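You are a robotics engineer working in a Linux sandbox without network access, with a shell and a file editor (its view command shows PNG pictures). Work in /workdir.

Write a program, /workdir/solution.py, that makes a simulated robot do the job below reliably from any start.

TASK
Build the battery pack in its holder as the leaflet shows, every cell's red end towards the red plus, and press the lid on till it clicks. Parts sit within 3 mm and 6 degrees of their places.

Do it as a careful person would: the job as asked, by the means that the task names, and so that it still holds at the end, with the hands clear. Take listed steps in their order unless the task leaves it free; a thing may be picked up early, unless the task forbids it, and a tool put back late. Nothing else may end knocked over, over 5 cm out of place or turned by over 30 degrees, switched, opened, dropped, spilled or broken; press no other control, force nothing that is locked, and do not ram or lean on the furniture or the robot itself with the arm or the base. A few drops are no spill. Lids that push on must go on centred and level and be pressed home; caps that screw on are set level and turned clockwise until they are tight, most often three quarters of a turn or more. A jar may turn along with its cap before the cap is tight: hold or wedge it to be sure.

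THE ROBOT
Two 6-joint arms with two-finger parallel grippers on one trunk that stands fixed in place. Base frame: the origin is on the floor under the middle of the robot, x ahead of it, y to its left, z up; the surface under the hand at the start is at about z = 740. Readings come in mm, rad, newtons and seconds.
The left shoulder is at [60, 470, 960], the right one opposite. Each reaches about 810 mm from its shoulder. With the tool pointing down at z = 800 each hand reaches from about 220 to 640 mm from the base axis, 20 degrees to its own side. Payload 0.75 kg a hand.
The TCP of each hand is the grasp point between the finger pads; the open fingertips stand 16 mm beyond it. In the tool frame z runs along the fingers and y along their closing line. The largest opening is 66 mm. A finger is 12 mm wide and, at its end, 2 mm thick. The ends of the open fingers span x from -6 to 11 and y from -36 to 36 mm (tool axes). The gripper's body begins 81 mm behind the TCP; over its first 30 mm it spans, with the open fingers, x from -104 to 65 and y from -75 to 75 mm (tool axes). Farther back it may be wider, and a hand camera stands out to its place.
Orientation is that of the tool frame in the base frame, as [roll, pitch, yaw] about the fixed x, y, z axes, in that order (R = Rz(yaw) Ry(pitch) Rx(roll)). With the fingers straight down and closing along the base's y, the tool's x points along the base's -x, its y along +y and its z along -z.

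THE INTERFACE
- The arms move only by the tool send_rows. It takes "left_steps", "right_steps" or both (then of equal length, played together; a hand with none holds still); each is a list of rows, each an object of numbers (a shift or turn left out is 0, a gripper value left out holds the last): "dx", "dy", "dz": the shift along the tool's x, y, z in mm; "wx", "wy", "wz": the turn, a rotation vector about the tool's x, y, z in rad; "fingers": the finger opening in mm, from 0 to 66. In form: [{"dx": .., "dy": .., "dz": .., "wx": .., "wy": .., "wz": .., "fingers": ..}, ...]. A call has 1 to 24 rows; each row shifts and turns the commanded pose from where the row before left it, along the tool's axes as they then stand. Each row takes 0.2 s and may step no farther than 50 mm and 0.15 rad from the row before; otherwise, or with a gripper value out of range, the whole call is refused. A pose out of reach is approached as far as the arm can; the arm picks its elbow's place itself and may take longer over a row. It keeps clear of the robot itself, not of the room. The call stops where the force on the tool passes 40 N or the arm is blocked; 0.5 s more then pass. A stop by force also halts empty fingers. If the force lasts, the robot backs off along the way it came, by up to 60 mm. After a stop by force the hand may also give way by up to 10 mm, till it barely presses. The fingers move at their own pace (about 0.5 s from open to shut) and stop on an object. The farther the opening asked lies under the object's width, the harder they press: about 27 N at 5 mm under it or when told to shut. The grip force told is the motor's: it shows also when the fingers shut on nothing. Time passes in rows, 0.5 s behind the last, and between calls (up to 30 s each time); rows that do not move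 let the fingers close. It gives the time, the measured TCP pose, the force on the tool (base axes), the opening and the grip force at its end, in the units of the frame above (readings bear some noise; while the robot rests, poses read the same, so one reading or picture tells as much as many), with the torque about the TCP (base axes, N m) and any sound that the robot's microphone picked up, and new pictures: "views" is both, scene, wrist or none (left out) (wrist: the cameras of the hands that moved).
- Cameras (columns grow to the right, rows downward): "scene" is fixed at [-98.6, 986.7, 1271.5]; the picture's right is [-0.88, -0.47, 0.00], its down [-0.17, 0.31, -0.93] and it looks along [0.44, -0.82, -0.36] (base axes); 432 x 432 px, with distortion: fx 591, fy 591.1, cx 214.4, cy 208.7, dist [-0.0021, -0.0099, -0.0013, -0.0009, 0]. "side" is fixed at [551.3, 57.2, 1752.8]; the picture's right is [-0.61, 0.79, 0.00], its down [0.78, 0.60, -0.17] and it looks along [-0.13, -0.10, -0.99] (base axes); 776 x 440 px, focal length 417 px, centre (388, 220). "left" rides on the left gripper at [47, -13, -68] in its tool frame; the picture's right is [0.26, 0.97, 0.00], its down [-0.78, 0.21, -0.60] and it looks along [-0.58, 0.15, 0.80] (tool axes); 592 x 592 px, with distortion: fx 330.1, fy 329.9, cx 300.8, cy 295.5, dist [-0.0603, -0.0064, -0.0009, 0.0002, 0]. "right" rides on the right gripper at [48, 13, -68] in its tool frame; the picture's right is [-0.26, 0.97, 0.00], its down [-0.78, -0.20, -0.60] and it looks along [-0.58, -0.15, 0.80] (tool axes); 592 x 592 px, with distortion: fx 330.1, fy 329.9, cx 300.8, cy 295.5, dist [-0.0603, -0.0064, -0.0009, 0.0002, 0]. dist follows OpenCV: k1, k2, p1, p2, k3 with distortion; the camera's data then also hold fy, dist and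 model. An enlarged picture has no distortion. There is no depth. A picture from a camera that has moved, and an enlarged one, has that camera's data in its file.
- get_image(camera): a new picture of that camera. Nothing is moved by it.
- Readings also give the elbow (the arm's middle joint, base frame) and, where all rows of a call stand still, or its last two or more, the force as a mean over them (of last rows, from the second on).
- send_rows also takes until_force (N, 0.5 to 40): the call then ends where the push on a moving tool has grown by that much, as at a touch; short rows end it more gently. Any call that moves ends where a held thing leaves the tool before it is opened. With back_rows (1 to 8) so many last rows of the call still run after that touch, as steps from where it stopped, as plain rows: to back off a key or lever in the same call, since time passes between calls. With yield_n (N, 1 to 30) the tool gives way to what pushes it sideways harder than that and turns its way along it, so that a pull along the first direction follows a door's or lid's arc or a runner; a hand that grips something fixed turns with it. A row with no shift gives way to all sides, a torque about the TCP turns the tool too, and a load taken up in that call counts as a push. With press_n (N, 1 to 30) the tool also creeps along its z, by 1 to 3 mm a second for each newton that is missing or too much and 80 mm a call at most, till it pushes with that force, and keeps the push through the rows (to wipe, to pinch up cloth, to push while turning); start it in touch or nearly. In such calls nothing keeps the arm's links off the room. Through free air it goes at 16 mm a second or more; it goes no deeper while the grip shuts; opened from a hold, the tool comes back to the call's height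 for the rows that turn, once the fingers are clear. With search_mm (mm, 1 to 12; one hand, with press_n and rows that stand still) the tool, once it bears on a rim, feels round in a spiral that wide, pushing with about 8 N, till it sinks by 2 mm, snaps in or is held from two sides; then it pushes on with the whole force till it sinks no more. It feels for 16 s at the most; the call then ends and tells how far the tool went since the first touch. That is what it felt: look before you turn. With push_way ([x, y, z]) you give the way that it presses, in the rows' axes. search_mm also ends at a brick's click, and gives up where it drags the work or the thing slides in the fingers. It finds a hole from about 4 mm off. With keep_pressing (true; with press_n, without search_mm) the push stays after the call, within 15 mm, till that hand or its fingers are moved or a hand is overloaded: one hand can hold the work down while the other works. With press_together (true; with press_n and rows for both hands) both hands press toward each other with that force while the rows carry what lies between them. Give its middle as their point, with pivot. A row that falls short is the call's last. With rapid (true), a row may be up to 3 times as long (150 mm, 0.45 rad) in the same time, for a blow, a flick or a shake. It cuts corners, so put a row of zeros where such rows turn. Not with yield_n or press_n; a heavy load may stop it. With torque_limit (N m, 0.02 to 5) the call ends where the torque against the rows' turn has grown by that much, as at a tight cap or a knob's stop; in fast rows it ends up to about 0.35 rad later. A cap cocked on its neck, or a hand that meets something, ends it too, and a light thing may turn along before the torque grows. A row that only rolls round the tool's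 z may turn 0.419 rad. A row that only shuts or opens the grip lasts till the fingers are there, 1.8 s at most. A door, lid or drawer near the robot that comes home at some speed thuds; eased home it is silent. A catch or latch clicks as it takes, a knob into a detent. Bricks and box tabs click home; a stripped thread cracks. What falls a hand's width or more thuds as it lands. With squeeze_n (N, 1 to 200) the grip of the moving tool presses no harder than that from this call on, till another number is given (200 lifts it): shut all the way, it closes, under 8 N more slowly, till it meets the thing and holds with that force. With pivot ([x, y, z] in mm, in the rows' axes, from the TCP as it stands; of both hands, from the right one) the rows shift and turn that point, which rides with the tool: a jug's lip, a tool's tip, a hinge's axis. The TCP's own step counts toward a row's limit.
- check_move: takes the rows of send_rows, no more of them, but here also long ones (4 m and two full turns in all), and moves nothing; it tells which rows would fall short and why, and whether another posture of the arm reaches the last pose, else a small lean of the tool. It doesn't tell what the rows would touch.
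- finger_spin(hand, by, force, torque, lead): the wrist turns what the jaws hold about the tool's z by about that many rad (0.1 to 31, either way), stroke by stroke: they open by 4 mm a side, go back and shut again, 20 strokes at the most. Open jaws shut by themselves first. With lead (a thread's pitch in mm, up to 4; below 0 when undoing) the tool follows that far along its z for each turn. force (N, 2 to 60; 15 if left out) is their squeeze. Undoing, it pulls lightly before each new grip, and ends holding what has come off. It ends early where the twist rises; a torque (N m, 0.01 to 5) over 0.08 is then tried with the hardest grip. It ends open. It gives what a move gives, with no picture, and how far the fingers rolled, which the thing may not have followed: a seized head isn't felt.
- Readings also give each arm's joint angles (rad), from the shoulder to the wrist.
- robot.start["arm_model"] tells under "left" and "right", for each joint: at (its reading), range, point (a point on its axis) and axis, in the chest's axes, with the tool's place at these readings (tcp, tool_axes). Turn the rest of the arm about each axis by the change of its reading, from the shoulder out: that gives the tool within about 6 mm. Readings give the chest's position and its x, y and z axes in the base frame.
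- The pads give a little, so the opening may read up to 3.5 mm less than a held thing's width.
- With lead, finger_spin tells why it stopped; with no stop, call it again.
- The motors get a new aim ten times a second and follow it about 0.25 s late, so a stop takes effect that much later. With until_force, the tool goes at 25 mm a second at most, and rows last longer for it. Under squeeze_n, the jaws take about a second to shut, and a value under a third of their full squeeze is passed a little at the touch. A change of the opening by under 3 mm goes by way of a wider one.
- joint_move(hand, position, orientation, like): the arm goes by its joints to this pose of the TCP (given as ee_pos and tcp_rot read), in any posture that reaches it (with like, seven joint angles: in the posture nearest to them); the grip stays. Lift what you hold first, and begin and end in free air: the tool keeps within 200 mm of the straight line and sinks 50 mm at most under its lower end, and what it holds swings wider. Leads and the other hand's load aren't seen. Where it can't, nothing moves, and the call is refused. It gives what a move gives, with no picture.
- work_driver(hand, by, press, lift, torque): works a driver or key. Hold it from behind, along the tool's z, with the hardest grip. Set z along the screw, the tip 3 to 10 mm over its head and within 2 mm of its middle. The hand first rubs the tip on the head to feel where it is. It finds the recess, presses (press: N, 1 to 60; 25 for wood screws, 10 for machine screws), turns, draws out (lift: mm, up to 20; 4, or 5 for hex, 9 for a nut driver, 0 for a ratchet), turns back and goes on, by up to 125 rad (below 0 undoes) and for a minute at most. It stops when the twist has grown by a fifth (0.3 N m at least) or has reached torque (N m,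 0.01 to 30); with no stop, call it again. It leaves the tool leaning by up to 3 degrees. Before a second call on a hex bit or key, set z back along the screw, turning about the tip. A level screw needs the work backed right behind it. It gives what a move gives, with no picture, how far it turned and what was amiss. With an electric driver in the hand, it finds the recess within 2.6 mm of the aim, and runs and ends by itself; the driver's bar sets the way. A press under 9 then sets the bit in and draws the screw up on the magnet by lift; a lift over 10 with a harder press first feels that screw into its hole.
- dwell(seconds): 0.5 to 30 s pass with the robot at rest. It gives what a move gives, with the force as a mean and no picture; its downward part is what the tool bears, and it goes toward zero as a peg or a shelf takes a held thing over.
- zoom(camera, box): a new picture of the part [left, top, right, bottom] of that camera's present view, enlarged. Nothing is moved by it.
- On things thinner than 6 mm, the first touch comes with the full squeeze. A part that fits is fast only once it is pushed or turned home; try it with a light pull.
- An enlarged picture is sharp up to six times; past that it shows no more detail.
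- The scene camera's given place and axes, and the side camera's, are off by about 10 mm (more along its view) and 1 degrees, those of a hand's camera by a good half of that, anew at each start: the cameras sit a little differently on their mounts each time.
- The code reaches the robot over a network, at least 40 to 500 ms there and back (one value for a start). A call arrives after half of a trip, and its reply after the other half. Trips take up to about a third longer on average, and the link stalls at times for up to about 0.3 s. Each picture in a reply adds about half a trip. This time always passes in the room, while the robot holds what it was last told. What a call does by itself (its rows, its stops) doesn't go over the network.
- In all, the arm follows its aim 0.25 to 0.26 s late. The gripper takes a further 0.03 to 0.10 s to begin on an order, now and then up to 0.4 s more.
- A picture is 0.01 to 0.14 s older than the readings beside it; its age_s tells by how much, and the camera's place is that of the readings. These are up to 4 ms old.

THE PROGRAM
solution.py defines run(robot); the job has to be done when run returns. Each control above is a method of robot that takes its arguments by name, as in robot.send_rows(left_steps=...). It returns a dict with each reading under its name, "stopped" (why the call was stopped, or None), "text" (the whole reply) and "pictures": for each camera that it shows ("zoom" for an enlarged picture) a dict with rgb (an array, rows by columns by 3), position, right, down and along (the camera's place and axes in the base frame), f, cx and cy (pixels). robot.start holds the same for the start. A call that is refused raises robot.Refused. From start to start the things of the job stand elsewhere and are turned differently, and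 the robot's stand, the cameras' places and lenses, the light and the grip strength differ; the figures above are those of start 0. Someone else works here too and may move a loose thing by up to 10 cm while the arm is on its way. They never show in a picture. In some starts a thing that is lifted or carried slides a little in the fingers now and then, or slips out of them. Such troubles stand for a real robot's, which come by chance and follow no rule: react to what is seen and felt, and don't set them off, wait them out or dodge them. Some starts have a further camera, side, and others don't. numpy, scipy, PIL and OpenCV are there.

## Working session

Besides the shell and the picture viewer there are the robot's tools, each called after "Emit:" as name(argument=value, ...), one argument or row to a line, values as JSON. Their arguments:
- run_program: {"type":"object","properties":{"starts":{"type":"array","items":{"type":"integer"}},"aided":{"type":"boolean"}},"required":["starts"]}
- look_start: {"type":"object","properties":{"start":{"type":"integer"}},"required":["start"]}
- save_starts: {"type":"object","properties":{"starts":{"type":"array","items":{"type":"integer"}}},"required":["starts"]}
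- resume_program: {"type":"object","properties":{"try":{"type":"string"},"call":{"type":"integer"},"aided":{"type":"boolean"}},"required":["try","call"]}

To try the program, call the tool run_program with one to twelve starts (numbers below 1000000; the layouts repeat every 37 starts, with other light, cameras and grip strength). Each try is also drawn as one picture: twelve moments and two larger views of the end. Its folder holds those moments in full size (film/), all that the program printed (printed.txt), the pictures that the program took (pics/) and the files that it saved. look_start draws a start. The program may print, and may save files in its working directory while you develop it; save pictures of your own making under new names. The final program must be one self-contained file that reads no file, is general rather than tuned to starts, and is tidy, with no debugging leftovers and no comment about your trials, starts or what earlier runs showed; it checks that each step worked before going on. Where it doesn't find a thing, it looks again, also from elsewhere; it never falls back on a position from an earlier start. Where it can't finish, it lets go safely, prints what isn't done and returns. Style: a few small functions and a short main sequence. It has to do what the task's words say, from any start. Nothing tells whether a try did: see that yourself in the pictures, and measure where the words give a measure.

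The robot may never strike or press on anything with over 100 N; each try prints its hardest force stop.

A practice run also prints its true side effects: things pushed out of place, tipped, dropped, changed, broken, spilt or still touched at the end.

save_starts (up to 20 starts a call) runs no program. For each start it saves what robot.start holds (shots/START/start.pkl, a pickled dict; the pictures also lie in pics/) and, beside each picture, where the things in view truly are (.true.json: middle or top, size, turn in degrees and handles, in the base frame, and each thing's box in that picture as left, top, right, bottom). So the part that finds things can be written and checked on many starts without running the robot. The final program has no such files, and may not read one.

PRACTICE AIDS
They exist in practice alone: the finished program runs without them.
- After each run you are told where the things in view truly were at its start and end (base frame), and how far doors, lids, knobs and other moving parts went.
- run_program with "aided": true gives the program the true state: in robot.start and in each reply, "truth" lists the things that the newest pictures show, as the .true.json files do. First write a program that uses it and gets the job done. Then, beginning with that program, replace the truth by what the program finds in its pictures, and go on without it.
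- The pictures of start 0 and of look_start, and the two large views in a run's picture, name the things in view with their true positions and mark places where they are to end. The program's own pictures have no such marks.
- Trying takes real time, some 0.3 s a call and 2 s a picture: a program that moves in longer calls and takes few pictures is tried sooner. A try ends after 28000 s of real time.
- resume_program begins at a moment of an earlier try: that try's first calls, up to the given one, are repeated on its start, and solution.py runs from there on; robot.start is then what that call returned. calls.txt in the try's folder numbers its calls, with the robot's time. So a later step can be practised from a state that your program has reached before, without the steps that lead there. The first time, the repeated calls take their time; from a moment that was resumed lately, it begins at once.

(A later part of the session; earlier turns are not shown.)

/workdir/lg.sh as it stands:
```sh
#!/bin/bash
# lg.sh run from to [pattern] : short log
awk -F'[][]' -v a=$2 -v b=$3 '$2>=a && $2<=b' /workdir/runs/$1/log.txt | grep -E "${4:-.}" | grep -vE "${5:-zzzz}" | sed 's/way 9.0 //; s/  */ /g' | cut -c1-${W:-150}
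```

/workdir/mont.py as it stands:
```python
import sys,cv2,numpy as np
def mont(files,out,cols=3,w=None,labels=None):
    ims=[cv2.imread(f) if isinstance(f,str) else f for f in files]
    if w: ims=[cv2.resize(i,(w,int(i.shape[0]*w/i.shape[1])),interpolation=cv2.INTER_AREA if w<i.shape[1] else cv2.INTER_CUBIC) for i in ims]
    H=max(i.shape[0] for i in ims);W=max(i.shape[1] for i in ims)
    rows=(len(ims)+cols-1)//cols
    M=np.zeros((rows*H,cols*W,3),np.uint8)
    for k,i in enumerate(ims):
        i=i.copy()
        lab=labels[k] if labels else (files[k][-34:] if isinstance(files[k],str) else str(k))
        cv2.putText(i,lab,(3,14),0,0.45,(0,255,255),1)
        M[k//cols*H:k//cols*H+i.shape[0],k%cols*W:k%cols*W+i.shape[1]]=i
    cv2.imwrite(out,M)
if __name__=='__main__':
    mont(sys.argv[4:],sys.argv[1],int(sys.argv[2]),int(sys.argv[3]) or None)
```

```bash
cd /workdir; W=170 ./lg.sh 020_start20 50 200 "PLAN|TEXT|down|above|rest|grasp|see shell|easiest|table|LOST|NOT shell 0.[3-9]" | head -40; ./lg.sh 020_start1 89 106 "^" "see|NOT" | head -24; python show.py s=1 cols=3 020_start1 62 89 109
```

```text
[61] see shell 0.59/316 way 1.0 (363.4 -102.5 739.6 | -0.2 0.0 -94.9) 
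[80] PLAN shell 1.75 right at (363.5 -102.3 739.6 | -0.3 0.0 -94.9) grip (7.1 -11.1 20.5 | 0.0 14.0 0.0) direct True
[84] see shell 0.64/440 (363.3 -103.3 740.8 | -0.3 0.0 -95.0) [ 0.93 -0.12 1.2 -0.07 0.04 -0.15]
[92] grasp shell 24.1 (7.4 -11.1 20.0 | 0.0 13.4 0.0) was (7.4 -9.9 20.0 | 0.1 13.4 0.1)
[95] see shell 0.64/281 (364.6 -103.4 776.6 | -0.3 -0.5 -95.2) [ 2.37 0.01 0.15 0.01 -0.15 -0.03]
[95] easiest 0.54 (507.1 -104.9 747.8 | 0.0 0.0 -89.3)
[97] see shell 0.64/280 (433.9 -103.6 774.0 | -0.7 0.2 -89.1) [ 0.07 -0.03 -0.09 -0.09 0.04 -0.01]
[99] see shell 0.62/281 (507.7 -104.2 762.6 | -0.1 -0.0 -89.2) [ 0.02 -0.01 -0.02 -0.01 0.05 -0.03]
[103] above [ 0.4 0.51 0.51 -0.12 -0.11 -0.1 ]
[104] down 6.1 [ 0.54 0.88 -0.36 0.05 -0.12 -0.15]
[108] see shell 0.61/280 (506.7 -104.6 765.6 | -0.0 0.0 -89.3) [ 0.01 0.01 0.04 0. 0.05 -0.02]
[113] above [ 0.75 -1.08 -0.08 -0. -0.08 0.19]
[117] see shell 0.60/281 (505.3 -103.3 762.4 | -0.2 -0.4 -88.5) [ 0. -0.01 -0.05 -0.02 0. -0.03]
[129] above [-0.08 0.39 1.85 0.33 0.31 0.03]
[130] down 6.1 [-1.51 1.02 -0.61 0.74 0.68 -0.15]
[134] see shell 0.60/281 (503.1 -101.0 761.3 | -0.4 -0.3 -89.1) [ 0. 0.01 0.03 0.04 0.06 -0.03]
[140] above [ 0.55 -0.02 2.23 -0.64 -0.25 0.37]
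[141] down 6.1 [-1.71 2.5 -0.6 0.18 0.44 0.11]
[145] see shell 0.61/280 (506.8 -104.1 764.0 | 0.0 -0.1 -89.4) [ 0.01 0.07 0.14 0.25 0.32 -0.22]
[152] above [-0.39 0.12 1.26 0.21 -0.1 0.02]
[153] down 6.1 [-1.28 1.05 -0.46 0.44 0.11 -0.16]
[157] see shell 0.60/278 (503.4 -103.3 762.0 | 0.0 0.5 -89.0) [-0.04 -0. 0.05 0.09 0.46 -0.04]
[165] above [-0.25 0.78 0.05 -0.32 -0.31 -0.21]
[168] down 6.1 [-0.53 1.01 -1.57 0.18 0.28 0.01]
[172] see shell 0.50/277 (504.6 -107.1 759.4 | -0.6 0.5 -89.4) [-0.3 -0.12 -0.28 0.23 0.91 -0.05]
[177] above [-0.15 0.4 2.87 -0.06 0.07 -0.01]
[180] down 6.1 [-0.05 1.17 -2.71 0.01 0.17 -0.04]
[184] see shell 0.61/272 (503.4 -99.1 764.4 | 1.1 0.3 -89.1) [ 0.09 0.22 0.73 1.34 0.59 -0.2 ]
[190] above [ 0.17 -0.01 0.88 -0.58 -0.32 0.32]
[191] down 6.1 [-1.15 2.21 -0.22 0.12 0.15 0.06]
[193] easiest 2.92 (347.2 -75.0 740.0 | 0.0 0.0 -80.0)
[195] see shell 0.57/272 (346.2 -73.5 760.3 | 0.2 -0.1 -79.8) [-0.03 0.08 0.04 -0.05 0.05 0.07]
[200] table [ 0.83 -0.75 0.81 0.16 0.02 -0.28]
[89] view left tool (432.9 51.1 796.7 | 179.9 0.6 -102.1) open 65.9
[91] F l t231 miss -2 5 -6 -14 -2 6 | lag -5 2 -15 -11 3 2 | F [ 6. -5. 3.] step 2 4 93 -4 -121 2 
[91] square [ 2.41 3.42 -1.04 -0.58 0.45 0.18]
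[92] S l t232 miss -1 -4 0 -12 1 5 | lag -4 -7 -7 -15 6 4 | F [ 5. -4. 3.] step 4 5 3 9 -5 0 [-1.52 -2.46 -2.07]
[93] S l t233 miss -3 -4 -1 -5 2 2 | lag -6 -6 -1 -8 3 2 | F [-5. 8. 5.] step 4 5 0 3 0 0 [-1.48 -2.29 -2.77]
[94] S l t234 miss -3 -6 2 -3 -2 2 | lag -6 -8 2 -6 3 1 | F [0. 3. 8.] step 3 5 0 1 -1 0 [-1.39 -2.31 -2.86]
[95] S l t235 miss -1 -6 0 -1 1 5 | lag -4 -9 7 -4 3 2 | F [-12. 18. 9.] step 5 7 -1 1 0 0 [ 0.12 -1.44 -2.98]
[96] S l t235 miss 0 -4 -1 0 -3 0 | lag -3 5 -8 -3 2 -1 | F [ 16. -14. 9.] step 1 0 9 0 -8 0 [ 0.5 -1.48 -2.85]
[97] S l t236 miss 0 -3 -6 -1 5 1 | lag -3 2 -13 -4 10 0 | F [ 14. -12. 13.] step 0 0 12 0 -12 0 [ 0.56 -1.57 -2.96]
[98] S l t237 miss 0 -1 -7 -1 3 0 | lag -2 5 -14 -3 8 1 | F [ 15. -13. 13.] step 0 0 8 1 -5 0 [ 0.63 -1.68 -3.17]
[99] S l t238 miss 0 -4 -2 0 -2 -2 | lag -1 5 -9 -3 3 0 | F [ 15. -15. 11.] step 0 0 8 0 -4 0 [ 0.56 -1.43 -3.06]
[100] S l t238 miss 0 -6 1 0 -3 1 | lag -3 1 -7 -2 2 -2 | F [ 15. -14. 12.] step 0 0 11 0 -10 0 [ 0.55 -1.27 -2.95]
[101] S l t239 miss 0 -8 0 0 1 0 | lag -3 -10 4 -2 6 -2 | F [ 3. -0. 16.] step 0 8 -1 0 0 0 [ 0.65 -1.29 -2.98]
[102] S l t240 miss 0 -8 0 0 2 0 | lag -1 -11 8 -2 6 0 | F [-3. 7. 18.] step 0 9 -2 0 -1 0 [ 0.73 -1.42 -2.98]
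[103] S l t241 miss 0 -1 -6 -2 2 1 | lag 1 13 -13 -4 7 3 | F [ 14. -12. 15.] step 0 0 8 0 -5 0 [ 0.72 -1.41 -2.98]
[104] S l t242 miss 0 -3 -3 0 -2 -1 | lag 2 14 -10 -3 3 3 | F [ 14. -14. 14.] step 0 0 8 1 -4 0 [ 0.73 -1.28 -2.97]
[105] S l t242 miss 0 -1 -3 2 -2 0 | lag 0 18 -11 -1 2 2 | F [ 14. -14. 13.] step 0 0 6 0 0 0 [ 0.75 -1.17 -2.97]
[106] grasp shell 24.2 (2.4 -11.1 27.6 | 0.0 0.2 0.0) was (2.4 -11.4 27.6 | -1.9 0.2 0.3)
```

View /workdir/tmp/m.png

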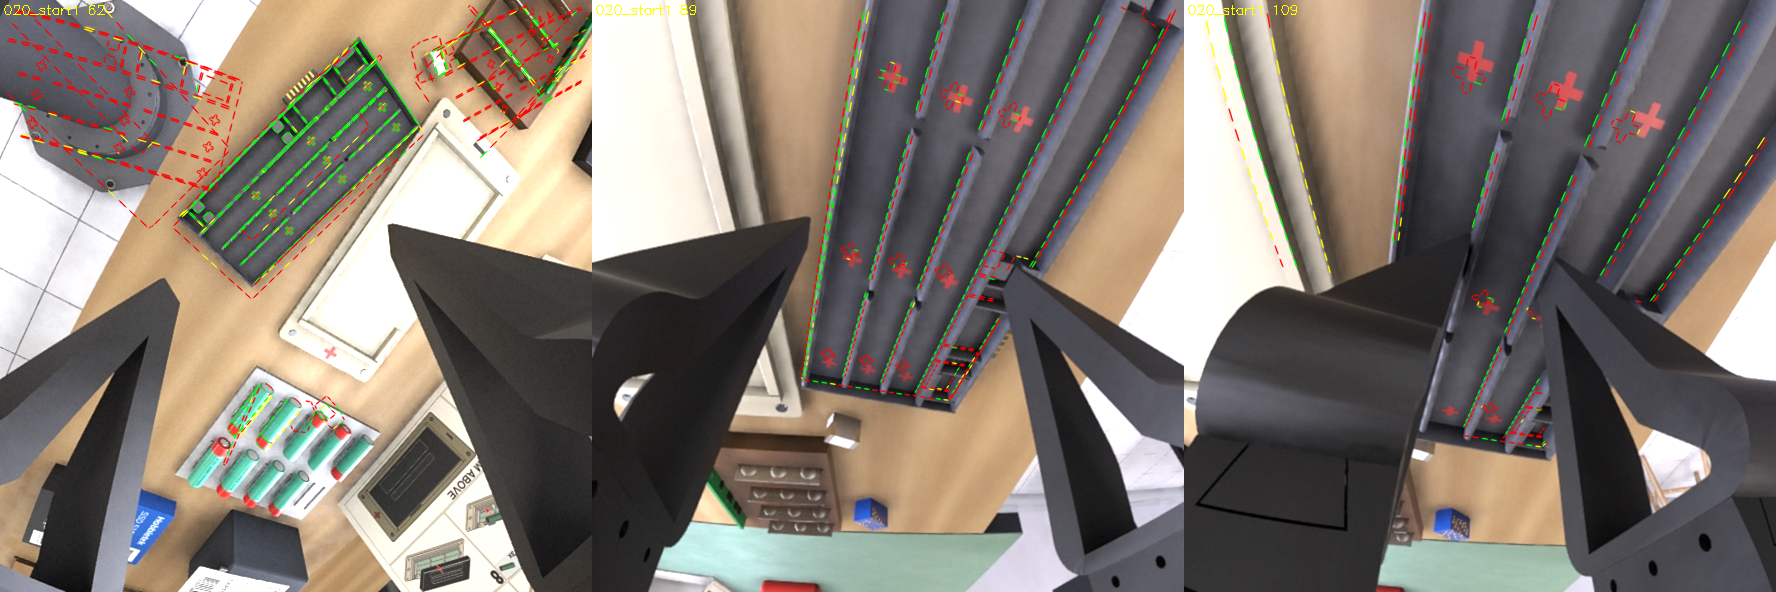

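```bash
cd /workdir; for s in 1 20 11 0; do echo "== $s"; W=175 ./lg.sh 020_start$s 0 100 "fingers|offset|holder" | awk '/offset/{n++} n<=2' | grep -v "NOT holder 0.00" | head -20 | sed 's/(.*|.*)//'; done
```

```text
== 1
[7] fingers [np.float64(0.7874824488374723), np.float64(0.7746970271358408)] [-5.43 -0.69 -8.83 -0.34 0.03 0.07]
[7] see holder 0.64/162 way 1.0  
[10] see holder 0.66/201  [-0.03 -1.66 1.03 0.15 -0.22 0.09]
[13] NOT holder 0.32/177  [ 2.17 -0.49 -2.16 -0.22 0.37 -0.55]
[16] see holder 0.61/219  [ 2.79 2.35 2.4 0.18 -0.78 -0.38]
[19] NOT holder 0.38/181  [ 2.14 -6.32 -2.11 -0.59 0.18 -0.33]
[22] see holder 0.63/161  [-1.11 -3.09 -0.2 -0.43 0.39 -0.06]
[26] NOT holder 0.35/197  [-0.14 1.32 -1.18 0.1 0.32 -0.11]
[29] see holder 0.62/160  [-0.79 -2.08 -1.31 -0.44 0.18 -0.04]
[31] NOT holder 0.34/176  [ 1.62 0.02 -0.52 -0.12 0.22 -0.1 ]
[39] fingers [np.float64(0.953739079256391), np.float64(0.9021628251814244)] [ 6.07 -7.26 -0.93 -0.61 0.23 0.03]
[39] see holder 0.65/123 way 0.0  [-46.88 42.23 0.12 1.2 -0.14 7.73]
[41] see holder 0.66/169 way 1.0  [-44.9 46.89 1.75 1.94 -0.14 7.33]
[45] see holder 0.68/187  [ 2.25 1.68 -0.89 -0.25 -0.37 0.14]
[47] see holder 0.66/206  [ 1.37 0.25 -0.21 -0.18 -0.08 -0.04]
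[51] see holder 0.66/234  [-0.03 0.15 0.26 0.19 -0.05 -0.22]
[53] see holder 0.64/172  [-0.31 -0.35 -0.34 -0.03 0.06 -0.02]
[57] see holder 0.70/223  [0.16 1.03 0.39 0.11 0.02 0.01]
[60] see holder 0.69/205  [ 0.07 -0.77 0.07 -0.05 0. -0.12]
[84] left offset [ 0. -20. 28. -18. 2. -42.] sd [1.9 3.6 5.3 1.5 1.5 4.4] mount [-6.05 -0.69 -8.6 -0.29 0.4 0.12] sd [0.25 0.17 0.24 0.07 0.12 0.08]
== 20
[7] fingers [np.float64(0.8913624383288425), np.float64(0.8729754822175287)] [ 0.98 -2.47 8.78 0.69 0.19 0.42]
[7] see holder 0.52/125 way 0.0  
[9] NOT holder 0.11/140 way -1.0  
[11] see holder 0.71/173 way 1.0  
[13] see holder 0.73/205  [ 2. -2.28 1.42 -0.03 -0.57 -0.29]
[17] see holder 0.72/212  [ 1.3 -0.2 0.23 -0.13 -0.24 -0.07]
[21] see holder 0.67/240  [-0.93 1.4 0.16 0.13 0.02 0.08]
[25] see holder 0.63/186  [ 0.72 0.59 0.38 -0.04 -0.21 -0.06]
[28] see holder 0.70/211  [-0.71 0.26 0.13 0.11 0.05 0.02]
[31] see holder 0.64/214  [ 0.2 -0.33 -0.27 -0.05 -0.06 0.02]
[40] fingers [np.float64(0.8470226702303626), np.float64(0.9224317687531823)] [-3.62 -4.3 4.98 0.08 0.1 0.13]
[40] see holder 0.71/183 way 1.0  [-1.31 10.07 -6.36 -0.3 -1.53 -1.16]
[43] see holder 0.73/207  [ 3.49 3.05 0.79 -0.3 -0.67 -0.45]
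[47] see holder 0.71/183  [ 1.4 -1.4 -0.8 -0.2 -0.27 -0.03]
[50] see holder 0.62/232  [-1.07 2.49 1.4 0.3 -0.49 -0.32]
[54] see holder 0.65/210  [ 1.33 -1.46 -1.59 0.26 -0.5 -0.31]
[56] see holder 0.71/220  [ 0.66 -1.11 0.64 0.02 -0.12 -0.08]
[59] see holder 0.70/228  [-0.63 1.04 -0.06 0.15 0.03 -0.02]
[80] left offset [-37. -15. 11. 73. 29. 3.] sd [1.2 2.7 4.1 1.2 1.1 3.4] mount [ 0.52 -2.03 8.68 1.03 0.44 0.45] sd [0.2 0.15 0.16 0.07 0.1 0.07]
[80] right offset [ -8. -2. -2. 32. -8. -53.] sd [1.7 2.2 2.9 1. 0.8 3.5] mount [-2.97 -4.18 4.98 0.12 -0.2 0.15] sd [0.21 0.15 0.16 0.06 0.11 0.08]
== 11
[7] fingers [np.float64(0.7709754193160498), np.float64(0.7740102982581842)] [ 7.88 -0.01 7.17 -0.41 0.55 0.28]
[7] NOT holder 0.44/132 way 0.0  
[9] NOT holder 0.08/196 way -0.9  
[11] see holder 0.56/172 way 1.0  
[14] see holder 0.55/195  [-4.01 0.87 -4.55 -0.88 0.8 0.64]
[18] see holder 0.54/169  [-0.13 -0.19 -0.25 -0.04 -0.04 0.06]
[21] see holder 0.54/207  [-0.06 0.81 0.92 0.38 -0.18 0.14]
[23] see holder 0.54/170  [-0.37 0.8 0.52 0.1 -0.16 -0.03]
[26] see holder 0.53/181  [-0.85 0.13 -0.15 -0.27 -0.06 -0.12]
[28] see holder 0.54/209  [ 0.58 0.2 0.28 0.04 -0.08 -0.08]
[36] fingers [np.float64(0.8718119321783445), np.float64(0.8706322742913962)] [-2.15 -1.73 2.27 -0.44 0.26 0.22]
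[36] see holder 0.63/178 way 1.0  [ 4.04 -8.91 -1.55 2.55 0.04 0.73]
[39] see holder 0.63/205  [-0.86 -1.97 0.57 -0.03 0.06 -0.16]
[43] see holder 0.61/168  [ 2.08 0.16 -0.31 -0.17 -0.09 -0.04]
[47] see holder 0.57/174  [-1.16 2.12 0.73 0.17 0.12 -0.18]
[51] see holder 0.59/202  [-0.32 -0.36 -1.12 -0.15 -0.11 0.11]
[55] see holder 0.65/218  [-0.8 -0.75 0.39 -0.09 0.13 0.03]
[58] see holder 0.61/195  [ 0.66 -0.26 -0.23 0.01 -0.06 0.04]
[97] left offset [ 24. 2. 2. -27. -43. 19.] sd [1.4 2.6 3.5 1.1 0.7 3.5] mount [ 7.99 0.02 7.11 -0.44 0.42 0.25] sd [0.2 0.15 0.16 0.06 0.1 0.07]
[97] right offset [-24. -2. 4. 18. 23. 25.] sd [1.8 2.4 3.3 1. 1. 3.8] mount [-2.15 -1.47 1.98 -0.2 0.25 0.22] sd [0.22 0.15 0.17 0.06 0.1 0.07]
== 0
[7] fingers [np.float64(0.8901448269351208), np.float64(0.838011528517575)] [-0.66 -5.48 -6.06 0.44 -0.23 -0.04]
[7] see holder 0.76/173 way 1.0  
[10] see holder 0.76/187  [-7.57 -1.08 -2.64 -0.5 1.49 0.67]
[14] see holder 0.76/207  [ 0.57 -2.54 -1.27 -0.55 0.22 -0.56]
[16] see holder 0.74/224  [ 1.95 0.35 2.28 0.61 -0.54 -0.35]
[19] see holder 0.69/186  [ 1.91 1.09 1.76 0.34 -0.24 0.06]
[23] see holder 0.68/174  [-1.41 0.07 0.47 -0.08 0.28 0.05]
[25] see holder 0.75/206  [-0.56 -0.12 0.05 -0.02 0.01 -0.02]
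[33] fingers [np.float64(0.7303068974649598), np.float64(0.8446961545930712)] [-3.65 2.48 1.86 0.11 -0.09 -0.22]
[33] see holder 0.74/179 way 1.0  [ 66.17 -65.65 -6.98 0.86 -2.6 -6.51]
[35] see holder 0.75/170  [ 1.48 -4.18 -0.82 -0.05 0.08 0.19]
[38] see holder 0.74/208  [ 4.04 0.76 -1.84 -0.47 -0.38 -0.01]
[42] see holder 0.72/220  [ 1.45 0.67 0.84 0.61 -0.19 -0.34]
[45] see holder 0.64/181  [ 1.7 1.58 0.45 0.15 -0.1 0. ]
[48] see holder 0.71/189  [ 0.22 -0.61 0.05 0.06 -0.11 -0.21]
[50] see holder 0.71/152  [ 1.41 0.64 -0.64 0.15 -0.18 -0.09]
[72] left offset [ 10. -4. 6. -52. -24. 15.] sd [1.3 2.3 3.1 1. 0.9 3.4] mount [-1.28 -5.5 -6.12 0.46 0.14 -0.06] sd [0.25 0.15 0.19 0.06 0.11 0.08]
[72] right offset [-12. -5. -2. 40. -21. 4.] sd [1.4 2.1 3. 1.2 0.9 3.3] mount [-3.49 2.26 1.81 -0.21 -0.13 -0.17] sd [0.2 0.16 0.17 0.06 0.1 0.07]
[72] holder True False  
[90] see holder 0.65/35  [ 0.24 -0.33 0.32 -0.01 -0.09 -0.07]
```

```bash
cd /workdir && wc -l src/*.py && cat mk.sh && cat m3.py && cat lg.sh
```

```text
   96 src/a_math.py
  153 src/b_shapes.py
  223 src/c_sight.py
   98 src/d_world.py
   67 src/e_kin.py
  188 src/f_arm.py
   60 src/f_world.py
  178 src/g_look.py
   92 src/h_plan.py
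  222 src/i_hands.py
 1377 total
#!/bin/bash
# mk.sh [devmain.py [upto [checkpoint]]] : dev build with that main; without argument the final build
cd /workdir
if [ -n "$1" ]; then (cat src/*.py devlog.py; echo "UPTO = ${2:-99}; RESUME = '$3'"; cat $1) > solution.py; else cat src/*.py | grep -v '# dev$' > solution.py; fi
python -c "import ast;ast.parse(open('solution.py').read())"
def run(robot):
    robot = Spy(robot); done = 0
    try:
        if RESUME:
            world = restore(robot, RESUME); done = sum(t.seated for t in world.things); Dev.calls = int(RESUME.split("ck")[-1][:-4])
        else:
            world = World(robot)
            for arm in world.arms: calibrate(world, arm)
            survey(world, REST)
            checkpoint(world, "surveyed"); report(world)
        for k, (kind, base, local) in enumerate(seats(world)):
            if done <= k < UPTO:
                if kind == "lid": world.lid.lose()
                install(world, kind, base, local)
                checkpoint(world, kind)
        for arm in world.arms: arm.park()
    except Exception: print(traceback.format_exc()[-400:]); log(traceback.format_exc())
    report(world); print("seated", sum(t.seated for t in world.things), "calls", Dev.calls)
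#!/bin/bash
# lg.sh run from to [pattern] : short log
awk -F'[][]' -v a=$2 -v b=$3 '$2>=a && $2<=b' /workdir/runs/$1/log.txt | grep -E "${4:-.}" | grep -vE "${5:-zzzz}" | sed 's/way 9.0 //; s/  */ /g' | cut -c1-${W:-150}
```

```bash
cd /workdir && cat src/a_math.py src/b_shapes.py src/c_sight.py
```

```text
"""Builds the battery pack: shell, plates, electronics, cells and lid.

The hand cameras match the known shapes of the parts against their pictures.
One Kalman filter holds where the parts are and how far the arms read wrong.
A planner chooses hand, grip and lean, and puts a part down on the way where
no single grip reaches both ends. Units are mm, rad and newtons.
"""
import functools
import itertools

import cv2
import numpy as np
from scipy.linalg import block_diag
from scipy.ndimage import maximum_filter1d
from scipy.spatial import ConvexHull
from scipy.spatial.transform import Rotation

TABLE = 740.0
DEG = np.pi / 180


class Trouble(Exception):
    """A step that could not be done."""


class Setback(Trouble):
    """A step that went wrong but can be begun again."""


# ---------------------------------------------------------------- poses

def spin(axis, angle):
    """Rotation matrices about the x, y or z axis (0, 1, 2)."""
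    i, j = (axis + 1) % 3, (axis + 2) % 3
    turn = np.zeros(np.shape(angle) + (3, 3))
    turn[..., axis, axis] = 1
    turn[..., i, i] = turn[..., j, j] = np.cos(angle)
    turn[..., j, i] = np.sin(angle)
    turn[..., i, j] = -np.sin(angle)
    return turn


def rigid(turn, place):
    frame = np.zeros(np.shape(turn)[:-2] + (4, 4))
    frame[..., :3, :3], frame[..., :3, 3], frame[..., 3, 3] = turn, place, 1
    return frame


def pose(x=0, y=0, z=0, yaw=0.0, pitch=0.0, roll=0.0):
    return rigid(spin(2, yaw) @ spin(1, pitch) @ spin(0, roll), (x, y, z))


def nudge(twist):
    """The pose of a shift and a rotation vector."""
    return rigid(Rotation.from_rotvec(twist[3:]).as_matrix(), twist[:3])


def between(start, end):
    """The shift and rotation vector from one pose to another, in the first one's axes."""
    step = inverse(start) @ end
    return np.r_[step[:3, 3], Rotation.from_matrix(step[:3, :3]).as_rotvec()]


def inverse(frame):
    back = frame[:3, :3].T
    return rigid(back, -back @ frame[:3, 3])


def carry(frame, points):
    """Points in the axes of a frame, or of each of many frames, given in the axes around it."""
    if frame.ndim == 2:
        return points @ frame[:3, :3].T.copy() + frame[:3, 3]
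    return points @ np.swapaxes(frame[..., :3, :3], -1, -2).copy() + frame[..., None, :3, 3]


def adjoint(frame):
    turn, out = frame[:3, :3], np.zeros((6, 6))
    out[:3, :3] = out[3:, 3:] = turn
    out[:3, 3:] = np.cross(frame[:3, 3], turn.T).T
    return out


def heading(frame):
    return np.arctan2(frame[1, 0], frame[0, 0])


def length(vectors):
    return np.linalg.norm(vectors, axis=-1)


def raised(frame, height):
    return pose(z=height) @ frame


DOWN = pose(pitch=np.pi)


# ---------------------------------------------------------------- shapes

def rectangle(x0, x1, y0, y1, z):
    return np.array([[x0, y0, z], [x1, y0, z], [x1, y1, z], [x0, y1, z]], float)


def block(x0, x1, y0, y1, z0, z1):
    return np.r_[rectangle(x0, x1, y0, y1, z0), rectangle(x0, x1, y0, y1, z1)]


def ring(x, y, z, radius, sides=12):
    angle = np.arange(sides) * 2 * np.pi / sides
    return np.c_[x + radius * np.cos(angle), y + radius * np.sin(angle), np.full(sides, z)]


def barrel(*rings):
    """Corners of a round body along x, from its (x, radius) pairs."""
    return np.concatenate([ring(0, 0, x, radius, 24)[:, [2, 0, 1]] for x, radius in rings])


def cross(x, y, z, arm, half):
    quarter = np.array([[arm, -half, 0], [arm, half, 0], [half, half, 0]])
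    return np.concatenate([quarter @ spin(2, k * np.pi / 2).T for k in range(4)]) + (x, y, z)


def sides(loop, keep=slice(None)):
    """The edges of a flat loop that runs anticlockwise as seen from outside."""
    normal = np.cross(loop, np.roll(loop, -1, 0)).sum(0)
    normals = np.broadcast_to(normal / length(normal), loop.shape)
    return np.stack([loop, np.roll(loop, -1, 0), normals], 1)[keep]


class Shape:
    """Convex solids, with the look that their outlines and edges have on the inside.

    A patch (length, width, height, look) is what stands out from above, and
    marks (points, look) tell one end from the other.
    """

    def __init__(self, solids, outlines=(), edges=(), patch=None, marks=None):
        self.solids, self.outlines, self.edges = solids, outlines, edges
        self.patch, self.marks = patch, marks
        self.faces = [np.unique(ConvexHull(s).equations.round(5), axis=0) for s in solids]
        self.low, self.high = np.concatenate(solids).min(0), np.concatenate(solids).max(0)
        self.corners = block(*np.c_[self.low, self.high].ravel())


PITCH, LANE, RADIUS = 69.3, 22.28, 9.1
BASE, FLOOR, RIB, WALL = 8.0, 2.5, 11.6, 12.5
LID_TOP, BAR_TOP = 17.3, 27.4
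TIP = np.array([3.3, 0, 16])
RISES = (0, 2, 4, 7, 10, 14, 19, 26, 35, 45, 55)
FINGER_POINTS = 4 * len(RISES)
ALONG, ACROSS = [0, 2], [1, 3]


def holder_shape():
    rims = [(-108, 108, -53.5, -47.9), (-108, 25.5, 47.9, 53.5), (67, 108, 47.9, 53.5),
            (-116.2, -110.6, -48, 48), (110.6, 116.2, -48, 48)]
    edges = [(sides(rectangle(-132, 132, -62.6, 62.6, BASE), ALONG), "pale"),
             (sides(rectangle(-140.3, 140.3, -54, 54, BASE), ACROSS), "pale"),
             (sides(cross(128.25, 0, BASE + .6, 8.1, 2.1)), "red"),
             (sides(rectangle(-130.35, -126.15, -8.1, 8.1, BASE + .6)), "dark")]
    edges += [(sides(ring(x, y, BASE + 1.6, 3.55)), "blue") for x in (-129.3, 129.3) for y in (-50, 50)]
    edges += [(sides(rectangle(*rim, BASE + 6.1), ALONG if k < 3 else ACROSS), "light")
              for k, rim in enumerate(rims)]
    solids = [block(-140.3, 140.3, -62.6, 62.6, 0, BASE)] + [block(*rim, BASE, BASE + 6.1) for rim in rims]
    return Shape(solids, [], edges, (280, 125, BASE, "beige"), (ring(128.25, 0, BASE, 1), "red"))


def shell_shape():
    ribs = [(x - 31.7, x + 31.7, y - .6, y + .6, RIB) for x in (-PITCH, 0, PITCH) for y in (-LANE, 0)]
    walls = [(-105, 105, *y, WALL) for y in ((-44.9, -43.7), (21.5, 23.15), (43.7, 44.9))]
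    ends = [(x - .4, x + .4, -44, 44, WALL) for x in (-106.8, 106.8)]
    stops = [(x - .6, x + .6, 24, 43, 10.5) for x in (-97.5, 17.2, 29.1, 63.45, 76.3, 100.6)]
    clamps = [(x - 4.1, x + 4.1, *y, 10.5) for x in (-88.7, 8.2) for y in ((24, 31), (35.9, 43))]
    cheeks = [(78, 99, *y, 10.5) for y in ((24, 26.8), (39.9, 43))]
    pluses = [(24.15 + x, y, FLOOR + .1) for x in (-PITCH, 0, PITCH) for y in LANE * np.arange(-1.5, 1)]
    edges = [(sides(rectangle(*top), keep), "light")
             for tops, keep in ((ribs + walls, ALONG), (stops + clamps, ACROSS),
                                (clamps[::2] + cheeks[:1], [2]), (clamps[1::2] + cheeks[1:], [0]))
             for top in tops]
    edges += [(sides(cross(*plus, 4.1, 1.1)), "red") for plus in pluses]
    solids = [block(-107.4, 107.4, -45.5, 45.5, 0, FLOOR), block(26.5, 65, 45.5, 52.5, 0, 5)]
    for x0, x1, y0, y1, z in ribs + walls + ends + stops + clamps + cheeks:
        solids.append(np.r_[rectangle(x0, x1, y0, y1, z),
                            block(x0 - .7, x1 + .7, y0 - .7, y1 + .7, FLOOR, z - 1.5)])
    outline = np.r_[block(-107.6, 107.6, -45.7, 45.7, 0, WALL - 2), rectangle(-107.1, 107.1, -44.9, 44.9, WALL)]
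    return Shape(solids, [(outline, "dark")], edges, (215, 91, 8, "dark"), (np.array(pluses), "red"))


def plate_shape():
    edges = [(sides(rectangle(-28, 28, -1, 1, 9), ALONG), "light"),
             (sides(rectangle(28, 31, -1.5, 1.5, 9), [0, 1, 2]), "light"),
             (sides(rectangle(-31, -28, -1.5, 1.5, 9), [0, 2, 3]), "light")]
    return Shape([block(-31, 31, -1, 1, -9, 9)], [], edges, (62, 2, 9, "light"))


def brick_shape(long, wide, high, look):
    body = block(-long / 2, long / 2, -wide / 2, wide / 2, -high / 2, high / 2)
    return Shape([body], [], [(sides(body[4:]), look)], (long, wide, high / 2, look))


def connector_shape():
    body = block(-15, 15, -9, 9, -9, 9)
    return Shape([body], [(body, "blue")], [], (32, 20, 2, "blue"))


def cell_shape():
    green = barrel((-32.5, RADIUS - .7), (-31.7, RADIUS), (20.6, RADIUS))
    red = barrel((20.6, RADIUS), (31.7, RADIUS), (32.5, RADIUS - .7))
    cap = np.array([[x, y, 8] for x in (24, 26, 28) for y in (-4, 0, 4)])
    return Shape([barrel((-32.4, RADIUS - .1), (32.4, RADIUS - .1))], [(green, "green"), (red, "red")],
                 [], (65, 18, 0, "vivid"), (cap, "red"))


def lid_shape():
    body, bar = block(-110.5, 110.5, -47.8, 47.8, 0, LID_TOP), block(-69.4, 69.4, -6.9, 6.9, LID_TOP, BAR_TOP)
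    label = np.array([[x, y, LID_TOP] for x in range(-75, 75, 2) for y in range(-38, -17, 3)])
    return Shape([body, bar], [(body, "dark")], [(sides(bar[4:]), "light")],
                 (222, 98, 9, "dark"), (label, "light"))


def finger_section(side, opening, rise):
    """The corners of a finger so far above its tip."""
    return np.array([[x, side * (opening / 2 + y), TIP[2] - rise] for x in (-1.7 - .35 * rise, 8.5 + .2 * rise)
                     for y in (.096 * rise, 1.77 + .443 * rise)])


@functools.cache
def hand_shape(opening):
    wedges, roots = [], []
    for side in (1, -1):
        wedges.append(np.r_[finger_section(side, opening, 0), finger_section(side, opening, 55)])
        back = [[x, side * (opening / 2 + y), z] for x, z, out in ((-26, -80, 40), (28, -80, 40), (27, -45, 28))
                for y in (5.5, out)]
        roots.append(np.r_[wedges[-1][4:], back])
    return Shape(wedges + roots, [(wedge, "dark") for wedge in wedges])


def hand_points(opening):
    """Points on the fingers, the cameras and the rail, which must stay clear of things."""
    fingers = [finger_section(side, opening, rise)[1::2] for side in (1, -1) for rise in RISES]
    body = [(x, y, z) for x, z, half in ((-104, -94, 22), (-80, -88, 22), (65, -56, 30), (45, -56, 30),
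                                         (70, -85, 30), (-25, -81, 75), (30, -81, 75), (-45, -200, 45), (45, -200, 45))
            for y in np.linspace(-half, half, 5)]
    return np.concatenate(fingers + [body])


SHAPES = {"holder": holder_shape(), "shell": shell_shape(), "plate": plate_shape(),
          "board": brick_shape(110, 3, 18, "green"), "connector": connector_shape(),
          "cutout": brick_shape(20, 10, 17, "white"), "cell": cell_shape(), "lid": lid_shape()}

# ---------------------------------------------------------------- pictures

class Picture:
    """A hand camera's picture with its lens; points are in the camera's own axes."""

    def __init__(self, data):
        self.rgb = cv2.GaussianBlur(data["rgb"].astype("f4"), (0, 0), .6)
        self.focal = np.array([data["f"], data.get("fy", data["f"])])
        self.centre = np.array([data["cx"], data["cy"]])
        self.lens = data.get("dist", np.zeros(5))
        self.size = np.array(self.rgb.shape[1::-1])

    def pixels(self, points):
        x, y = np.moveaxis(points[..., :2] / np.maximum(points[..., 2:], 1), -1, 0)
        k1, k2, p1, p2, k3 = self.lens
        r2 = np.minimum(x * x + y * y, 2.2)
        gain = 1 + r2 * (k1 + r2 * (k2 + r2 * k3))
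        bent = np.stack([x * gain + 2 * p1 * x * y + p2 * (r2 + 2 * x * x),
                         y * gain + 2 * p2 * x * y + p1 * (r2 + 2 * y * y)], -1)
        return self.centre + self.focal * bent

    def shows(self, pixels, border=4):
        return ((pixels > border) & (pixels < self.size - border)).all(-1)

    def colours(self, pixels):
        flat = pixels.reshape(len(pixels), -1, 2).astype("f4")
        found = cv2.remap(self.rgb, flat, None, cv2.INTER_LINEAR, borderMode=cv2.BORDER_REPLICATE)
        return found.reshape(pixels.shape[:-1] + (3,))


def quality(rgb, look):
    """How much a colour has of a look; a step of 1 is a plain edge."""
    total = rgb.sum(-1) + 40
    red, green, blue = np.moveaxis(rgb, -1, 0) / total
    if look in ("light", "dark"):
        return np.log(total) * (5 if look == "light" else -5)
    if look == "beige":
        return 14 * (blue - red) - 5 * np.log(.8 * np.median(total) / total).clip(0)
    if look == "vivid":
        return 14 * np.maximum(green - red, red - green - .25).clip(-.03, .15)
    if look == "white":
        return 5 * np.log(rgb[..., 2] + 15)
    return 15 * {"red": red - green, "green": green - red, "blue": blue - red, "pale": blue - red}[look]


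def visible_edges(shape, place):
    """(start, end, look) of the edges that face a camera; the inside is to their left."""
    eye = inverse(place)[:3, 3]
    for edges, look in shape.edges:
        towards = eye - edges[:, 0]
        for start, end, _ in edges[(towards * edges[:, 2]).sum(1) > .12 * length(towards)]:
            yield start, end, look
    for corners, look in shape.outlines:
        seen = carry(place, corners)
        if seen[:, 2].min() > 5:
            hull = corners[ConvexHull(seen[:, :2] / seen[:, 2:]).vertices[::-1]]
            for start, end in zip(hull, np.roll(hull, -1, 0)):
                yield start, end, look


def hidden(points, shape, place, margin):
    """Which points, given in camera axes, lie behind a shape."""
    back = inverse(place)
    eye, rays = back[:3, 3], points @ back[:3, :3].T
    behind = np.zeros(len(points), bool)
    for faces in shape.faces:
        slope = rays @ faces[:, :3].T + 1e-9
        meet = (margin - faces[:, 3] - faces[:, :3] @ eye) / slope
        enter = np.where(slope < 0, meet, 0).max(1)
        behind |= enter < np.where(slope > 0, meet, 1).min(1).clip(None, 1)
    return behind


class Strokes:
    """Short pieces of a shape's edges, with the colour steps found across each of them."""

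    def __init__(self, picture, shape, place, covers, spread):
        pieces, looks = [np.zeros((0, 2, 3))], []
        step = max(5.0, length(place[:3, 3]) / 30)
        for start, end, look in visible_edges(shape, place):
            stops = np.linspace(start, end, int(length(end - start) / step) + 2)
            pieces.append(np.stack([stops[:-1], stops[1:]], 1))
            looks += [look] * (len(stops) - 1)
        pieces = np.concatenate(pieces)
        seen = carry(place, pieces)
        ends = picture.pixels(seen)
        keep = picture.shows(ends).all(1) & (length(ends[:, 1] - ends[:, 0]) > 1.5)
        keep &= ~hidden(seen.mean(1), shape, place, -.3)
        for other, other_place, margin in covers:
            keep &= ~hidden(seen.reshape(-1, 3), other, other_place, margin).reshape(-1, 2).any(1)
        self.points, self.looks, ends = pieces[keep].mean(1), np.array(looks)[keep], ends[keep]
        self.span = ends[:, 1] - ends[:, 0]
        self.size = length(self.span).clip(None, 12) / 12
        self.inward = self.span[:, ::-1] * (1, -1) / length(self.span)[:, None]
        self.middle = picture.pixels(carry(place, self.points))
        moved = [picture.pixels(carry(place @ nudge(twist), self.points)) for twist in 1e-5 * np.eye(6)]
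        self.slopes = ((moved - self.middle) * self.inward).sum(-1).T / 1e-5
        if len(self.points):
            doubt = np.sqrt(((self.slopes @ spread) * self.slopes).sum(1))
            self.find_steps(picture, np.clip(2.5 * np.quantile(doubt, .9) + 3, 4, 30))

    def find_steps(self, picture, reach, count=5):
        offsets = np.arange(-int(reach) - 2, int(reach) + 2.1, .5)
        line = self.middle[:, None] + np.linspace(-.35, .35, 5)[:, None] * self.span[:, None]
        grid = line[:, :, None] + offsets[:, None] * self.inward[:, None, None]
        profile = picture.colours(grid).mean(1)
        slope = length(np.gradient(profile, axis=1))
        before, here, after = slope[:, 2:-4], slope[:, 3:-3], slope[:, 4:-2]
        peak = (here > before) & (here >= after)
        where = offsets[3:-3] + .25 * (after - before) / np.maximum(2 * here - before - after, 1e-6)
        inner, outer = profile[:, 6:], profile[:, :-6]
        step = .3 * np.tanh(10 * length(inner - outer) / (length(inner + outer) + 40))
        for look in set(self.looks):
            rows = self.looks == look
            wanted = np.tanh(quality(inner[rows], look) - quality(outer[rows], look))
            step[rows] = np.maximum(step[rows], wanted)
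        power = step * peak
        best = np.argsort(-power, axis=1)[:, :count]
        self.steps, self.power = (np.take_along_axis(a, best, 1) for a in (where * peak, power))

    def pull(self, shifts, blur):
        """Where each stroke is drawn to, and how hard, when it stands at these shifts."""
        draw = self.power * np.exp(-.5 * ((self.steps - shifts[..., None]) / blur) ** 2) + 1e-9
        sharp = draw ** 2
        return (sharp * self.steps).sum(-1) / sharp.sum(-1), draw.max(-1)

    def settle(self, centre, spread, tries):
        """The twist that lays the strokes on colour steps best, from many beginnings."""
        root = np.linalg.cholesky(spread + 1e-12 * np.eye(6))
        slopes, base = self.slopes @ root, self.slopes @ centre
        guess = np.random.default_rng(0).normal(size=(tries, 6)) * (np.arange(tries) > 0)[:, None]
        shifts = (base + guess @ slopes.T) * (tries > 1)
        for blur in (3, 2.2, 1.6, 1.2, 1, .8, .8) if tries > 1 else (1, .8, .8):
            target, draw = self.pull(shifts, blur)
            weighted = (draw * self.size / blur ** 2)[..., None] * slopes
            system = np.eye(6) + weighted.transpose(0, 2, 1) @ slopes
            guess = np.linalg.solve(system, weighted.transpose(0, 2, 1) @ (target - base)[..., None])[..., 0]
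            shifts = base + guess @ slopes.T
        score = self.pull(shifts, .8)[1] @ self.size - .15 * (guess ** 2).sum(1)
        return centre + root @ guess[score.argmax()]


class Sighting:
    """A shape matched to a picture: its place in camera axes, and how well it is known."""

    def __init__(self, picture, shape, place, spread, covers):
        expected, window, self.support, self.amount = place, spread, 0.0, 0.0
        for tries in (120, 1, 1):
            self.place = place
            strokes = Strokes(picture, shape, place, covers, window)
            if strokes.size.sum() < 1.5:
                return
            twist = strokes.settle(between(place, expected), spread, tries)
            place, window = place @ nudge(twist), 0 * spread
        target, draw = strokes.pull(strokes.slopes @ twist, .8)
        self.amount = strokes.size.sum()
        self.support = draw @ strokes.size / self.amount
        weighted = (draw * strokes.size / .8 ** 2)[:, None] * strokes.slopes
        self.firmness, self.drive = weighted.T @ strokes.slopes, weighted.T @ target
        self.strokes, self.twist = strokes, twist


def right_way_round(picture, shape, place):
    """From -1 to 1: whether a shape's marks show where they should, not at the other end."""
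    points, look = shape.marks
    here, there = (picture.pixels(carry(place, points * flip)) for flip in ((1, 1, 1), (-1, -1, 1)))
    both = picture.shows(here) & picture.shows(there)
    if not both.any():
        return 0.0
    ours, theirs = (quality(picture.colours(p[None, both]), look).mean() for p in (here, there))
    return np.tanh(2 * (ours - max(theirs, 1.5 if look == "red" else -np.inf)))


def plan_view(picture, camera, centre, reach, grain, covers):
    """A level square around a point as seen from above, and where it is really in view."""
    steps = np.arange(-int(reach / grain), int(reach / grain) + 1) * grain
    x, y = np.meshgrid(steps, steps)
    points = carry(inverse(camera), np.stack([x, y, 0 * x], -1) + centre)
    pixels = picture.pixels(points)
    coarse = points[::4, ::4]
    covered = np.zeros(coarse.shape[:2], bool)
    for shape, place, margin in covers:
        covered |= hidden(coarse.reshape(-1, 3), shape, place, margin).reshape(covered.shape)
    free = cv2.resize((~covered).astype("u1"), x.shape, interpolation=cv2.INTER_NEAREST) > 0
    return picture.colours(pixels), free & picture.shows(pixels) & (points[..., 2] > 30)


def patches(picture, camera, patch, centre, reach, covers, count):
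    """Level poses, the best first, where a rectangle of this look stands out near a point."""
    long, wide, height, look = patch
    grain = max(1, wide / 30)
    rgb, free = plan_view(picture, camera, np.add(centre, (0, 0, height)), reach + long / 2, grain, covers)
    if free.sum() < 2 * long * wide / grain ** 2:
        return []
    values = np.zeros(free.shape, "f4")
    values[free] = quality(rgb[free], look)
    values[free] -= np.median(values[free])
    third, width, strip = (2 * int(v / grain / 2) + 1 for v in (long / 3, wide, max(3, wide / 4)))
    aside, beyond = (width + strip) // 2 + 1, (3 * third + strip) // 2 + 2
    middle, hits = (len(free) - 1) / 2, []
    for yaw in np.linspace(0, np.pi, int(np.pi * long / max(4.5, wide / 2)), endpoint=False):
        turn = cv2.getRotationMatrix2D((middle, middle), yaw / DEG, 1)
        turned = cv2.warpAffine(values, turn, free.shape)
        inside, flank, end = (cv2.blur(turned, size) for size in ((third, width), (third, strip), (strip, width)))
        flanks = np.roll(flank, aside, 0), np.roll(flank, -aside, 0)
        inside -= .25 * (flanks[0] + flanks[1]) + .5 * np.maximum(*flanks)
        score = np.minimum(inside, np.minimum(np.roll(inside, third, 1), np.roll(inside, -third, 1)))
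        end -= .5 * (np.roll(flank, aside, 0) + np.roll(flank, -aside, 0))
        score += .3 * inside - .3 * np.maximum(np.roll(end, beyond, 1), np.roll(end, -beyond, 1)).clip(0)
        for _ in range(count):
            _, best, _, (column, row) = cv2.minMaxLoc(score)
            cv2.rectangle(score, (column - 2 * third, row - aside), (column + 2 * third, row + aside), -9, -1)
            shift = spin(2, yaw) @ ((column - middle) * grain, (row - middle) * grain, 0)
            if best > .3 and length(shift) < reach:
                hits.append((best, pose(*(centre + shift), yaw)))
    kept = []
    for _, hit in sorted(hits, key=lambda hit: -hit[0]):
        apart = [abs(carry(inverse(other), hit[:3, 3])[:2]) / (long, max(wide, 12)) for other in kept]
        if len(kept) < count and all(gap.max() > .6 for gap in apart):
            kept.append(hit)
    return kept
```

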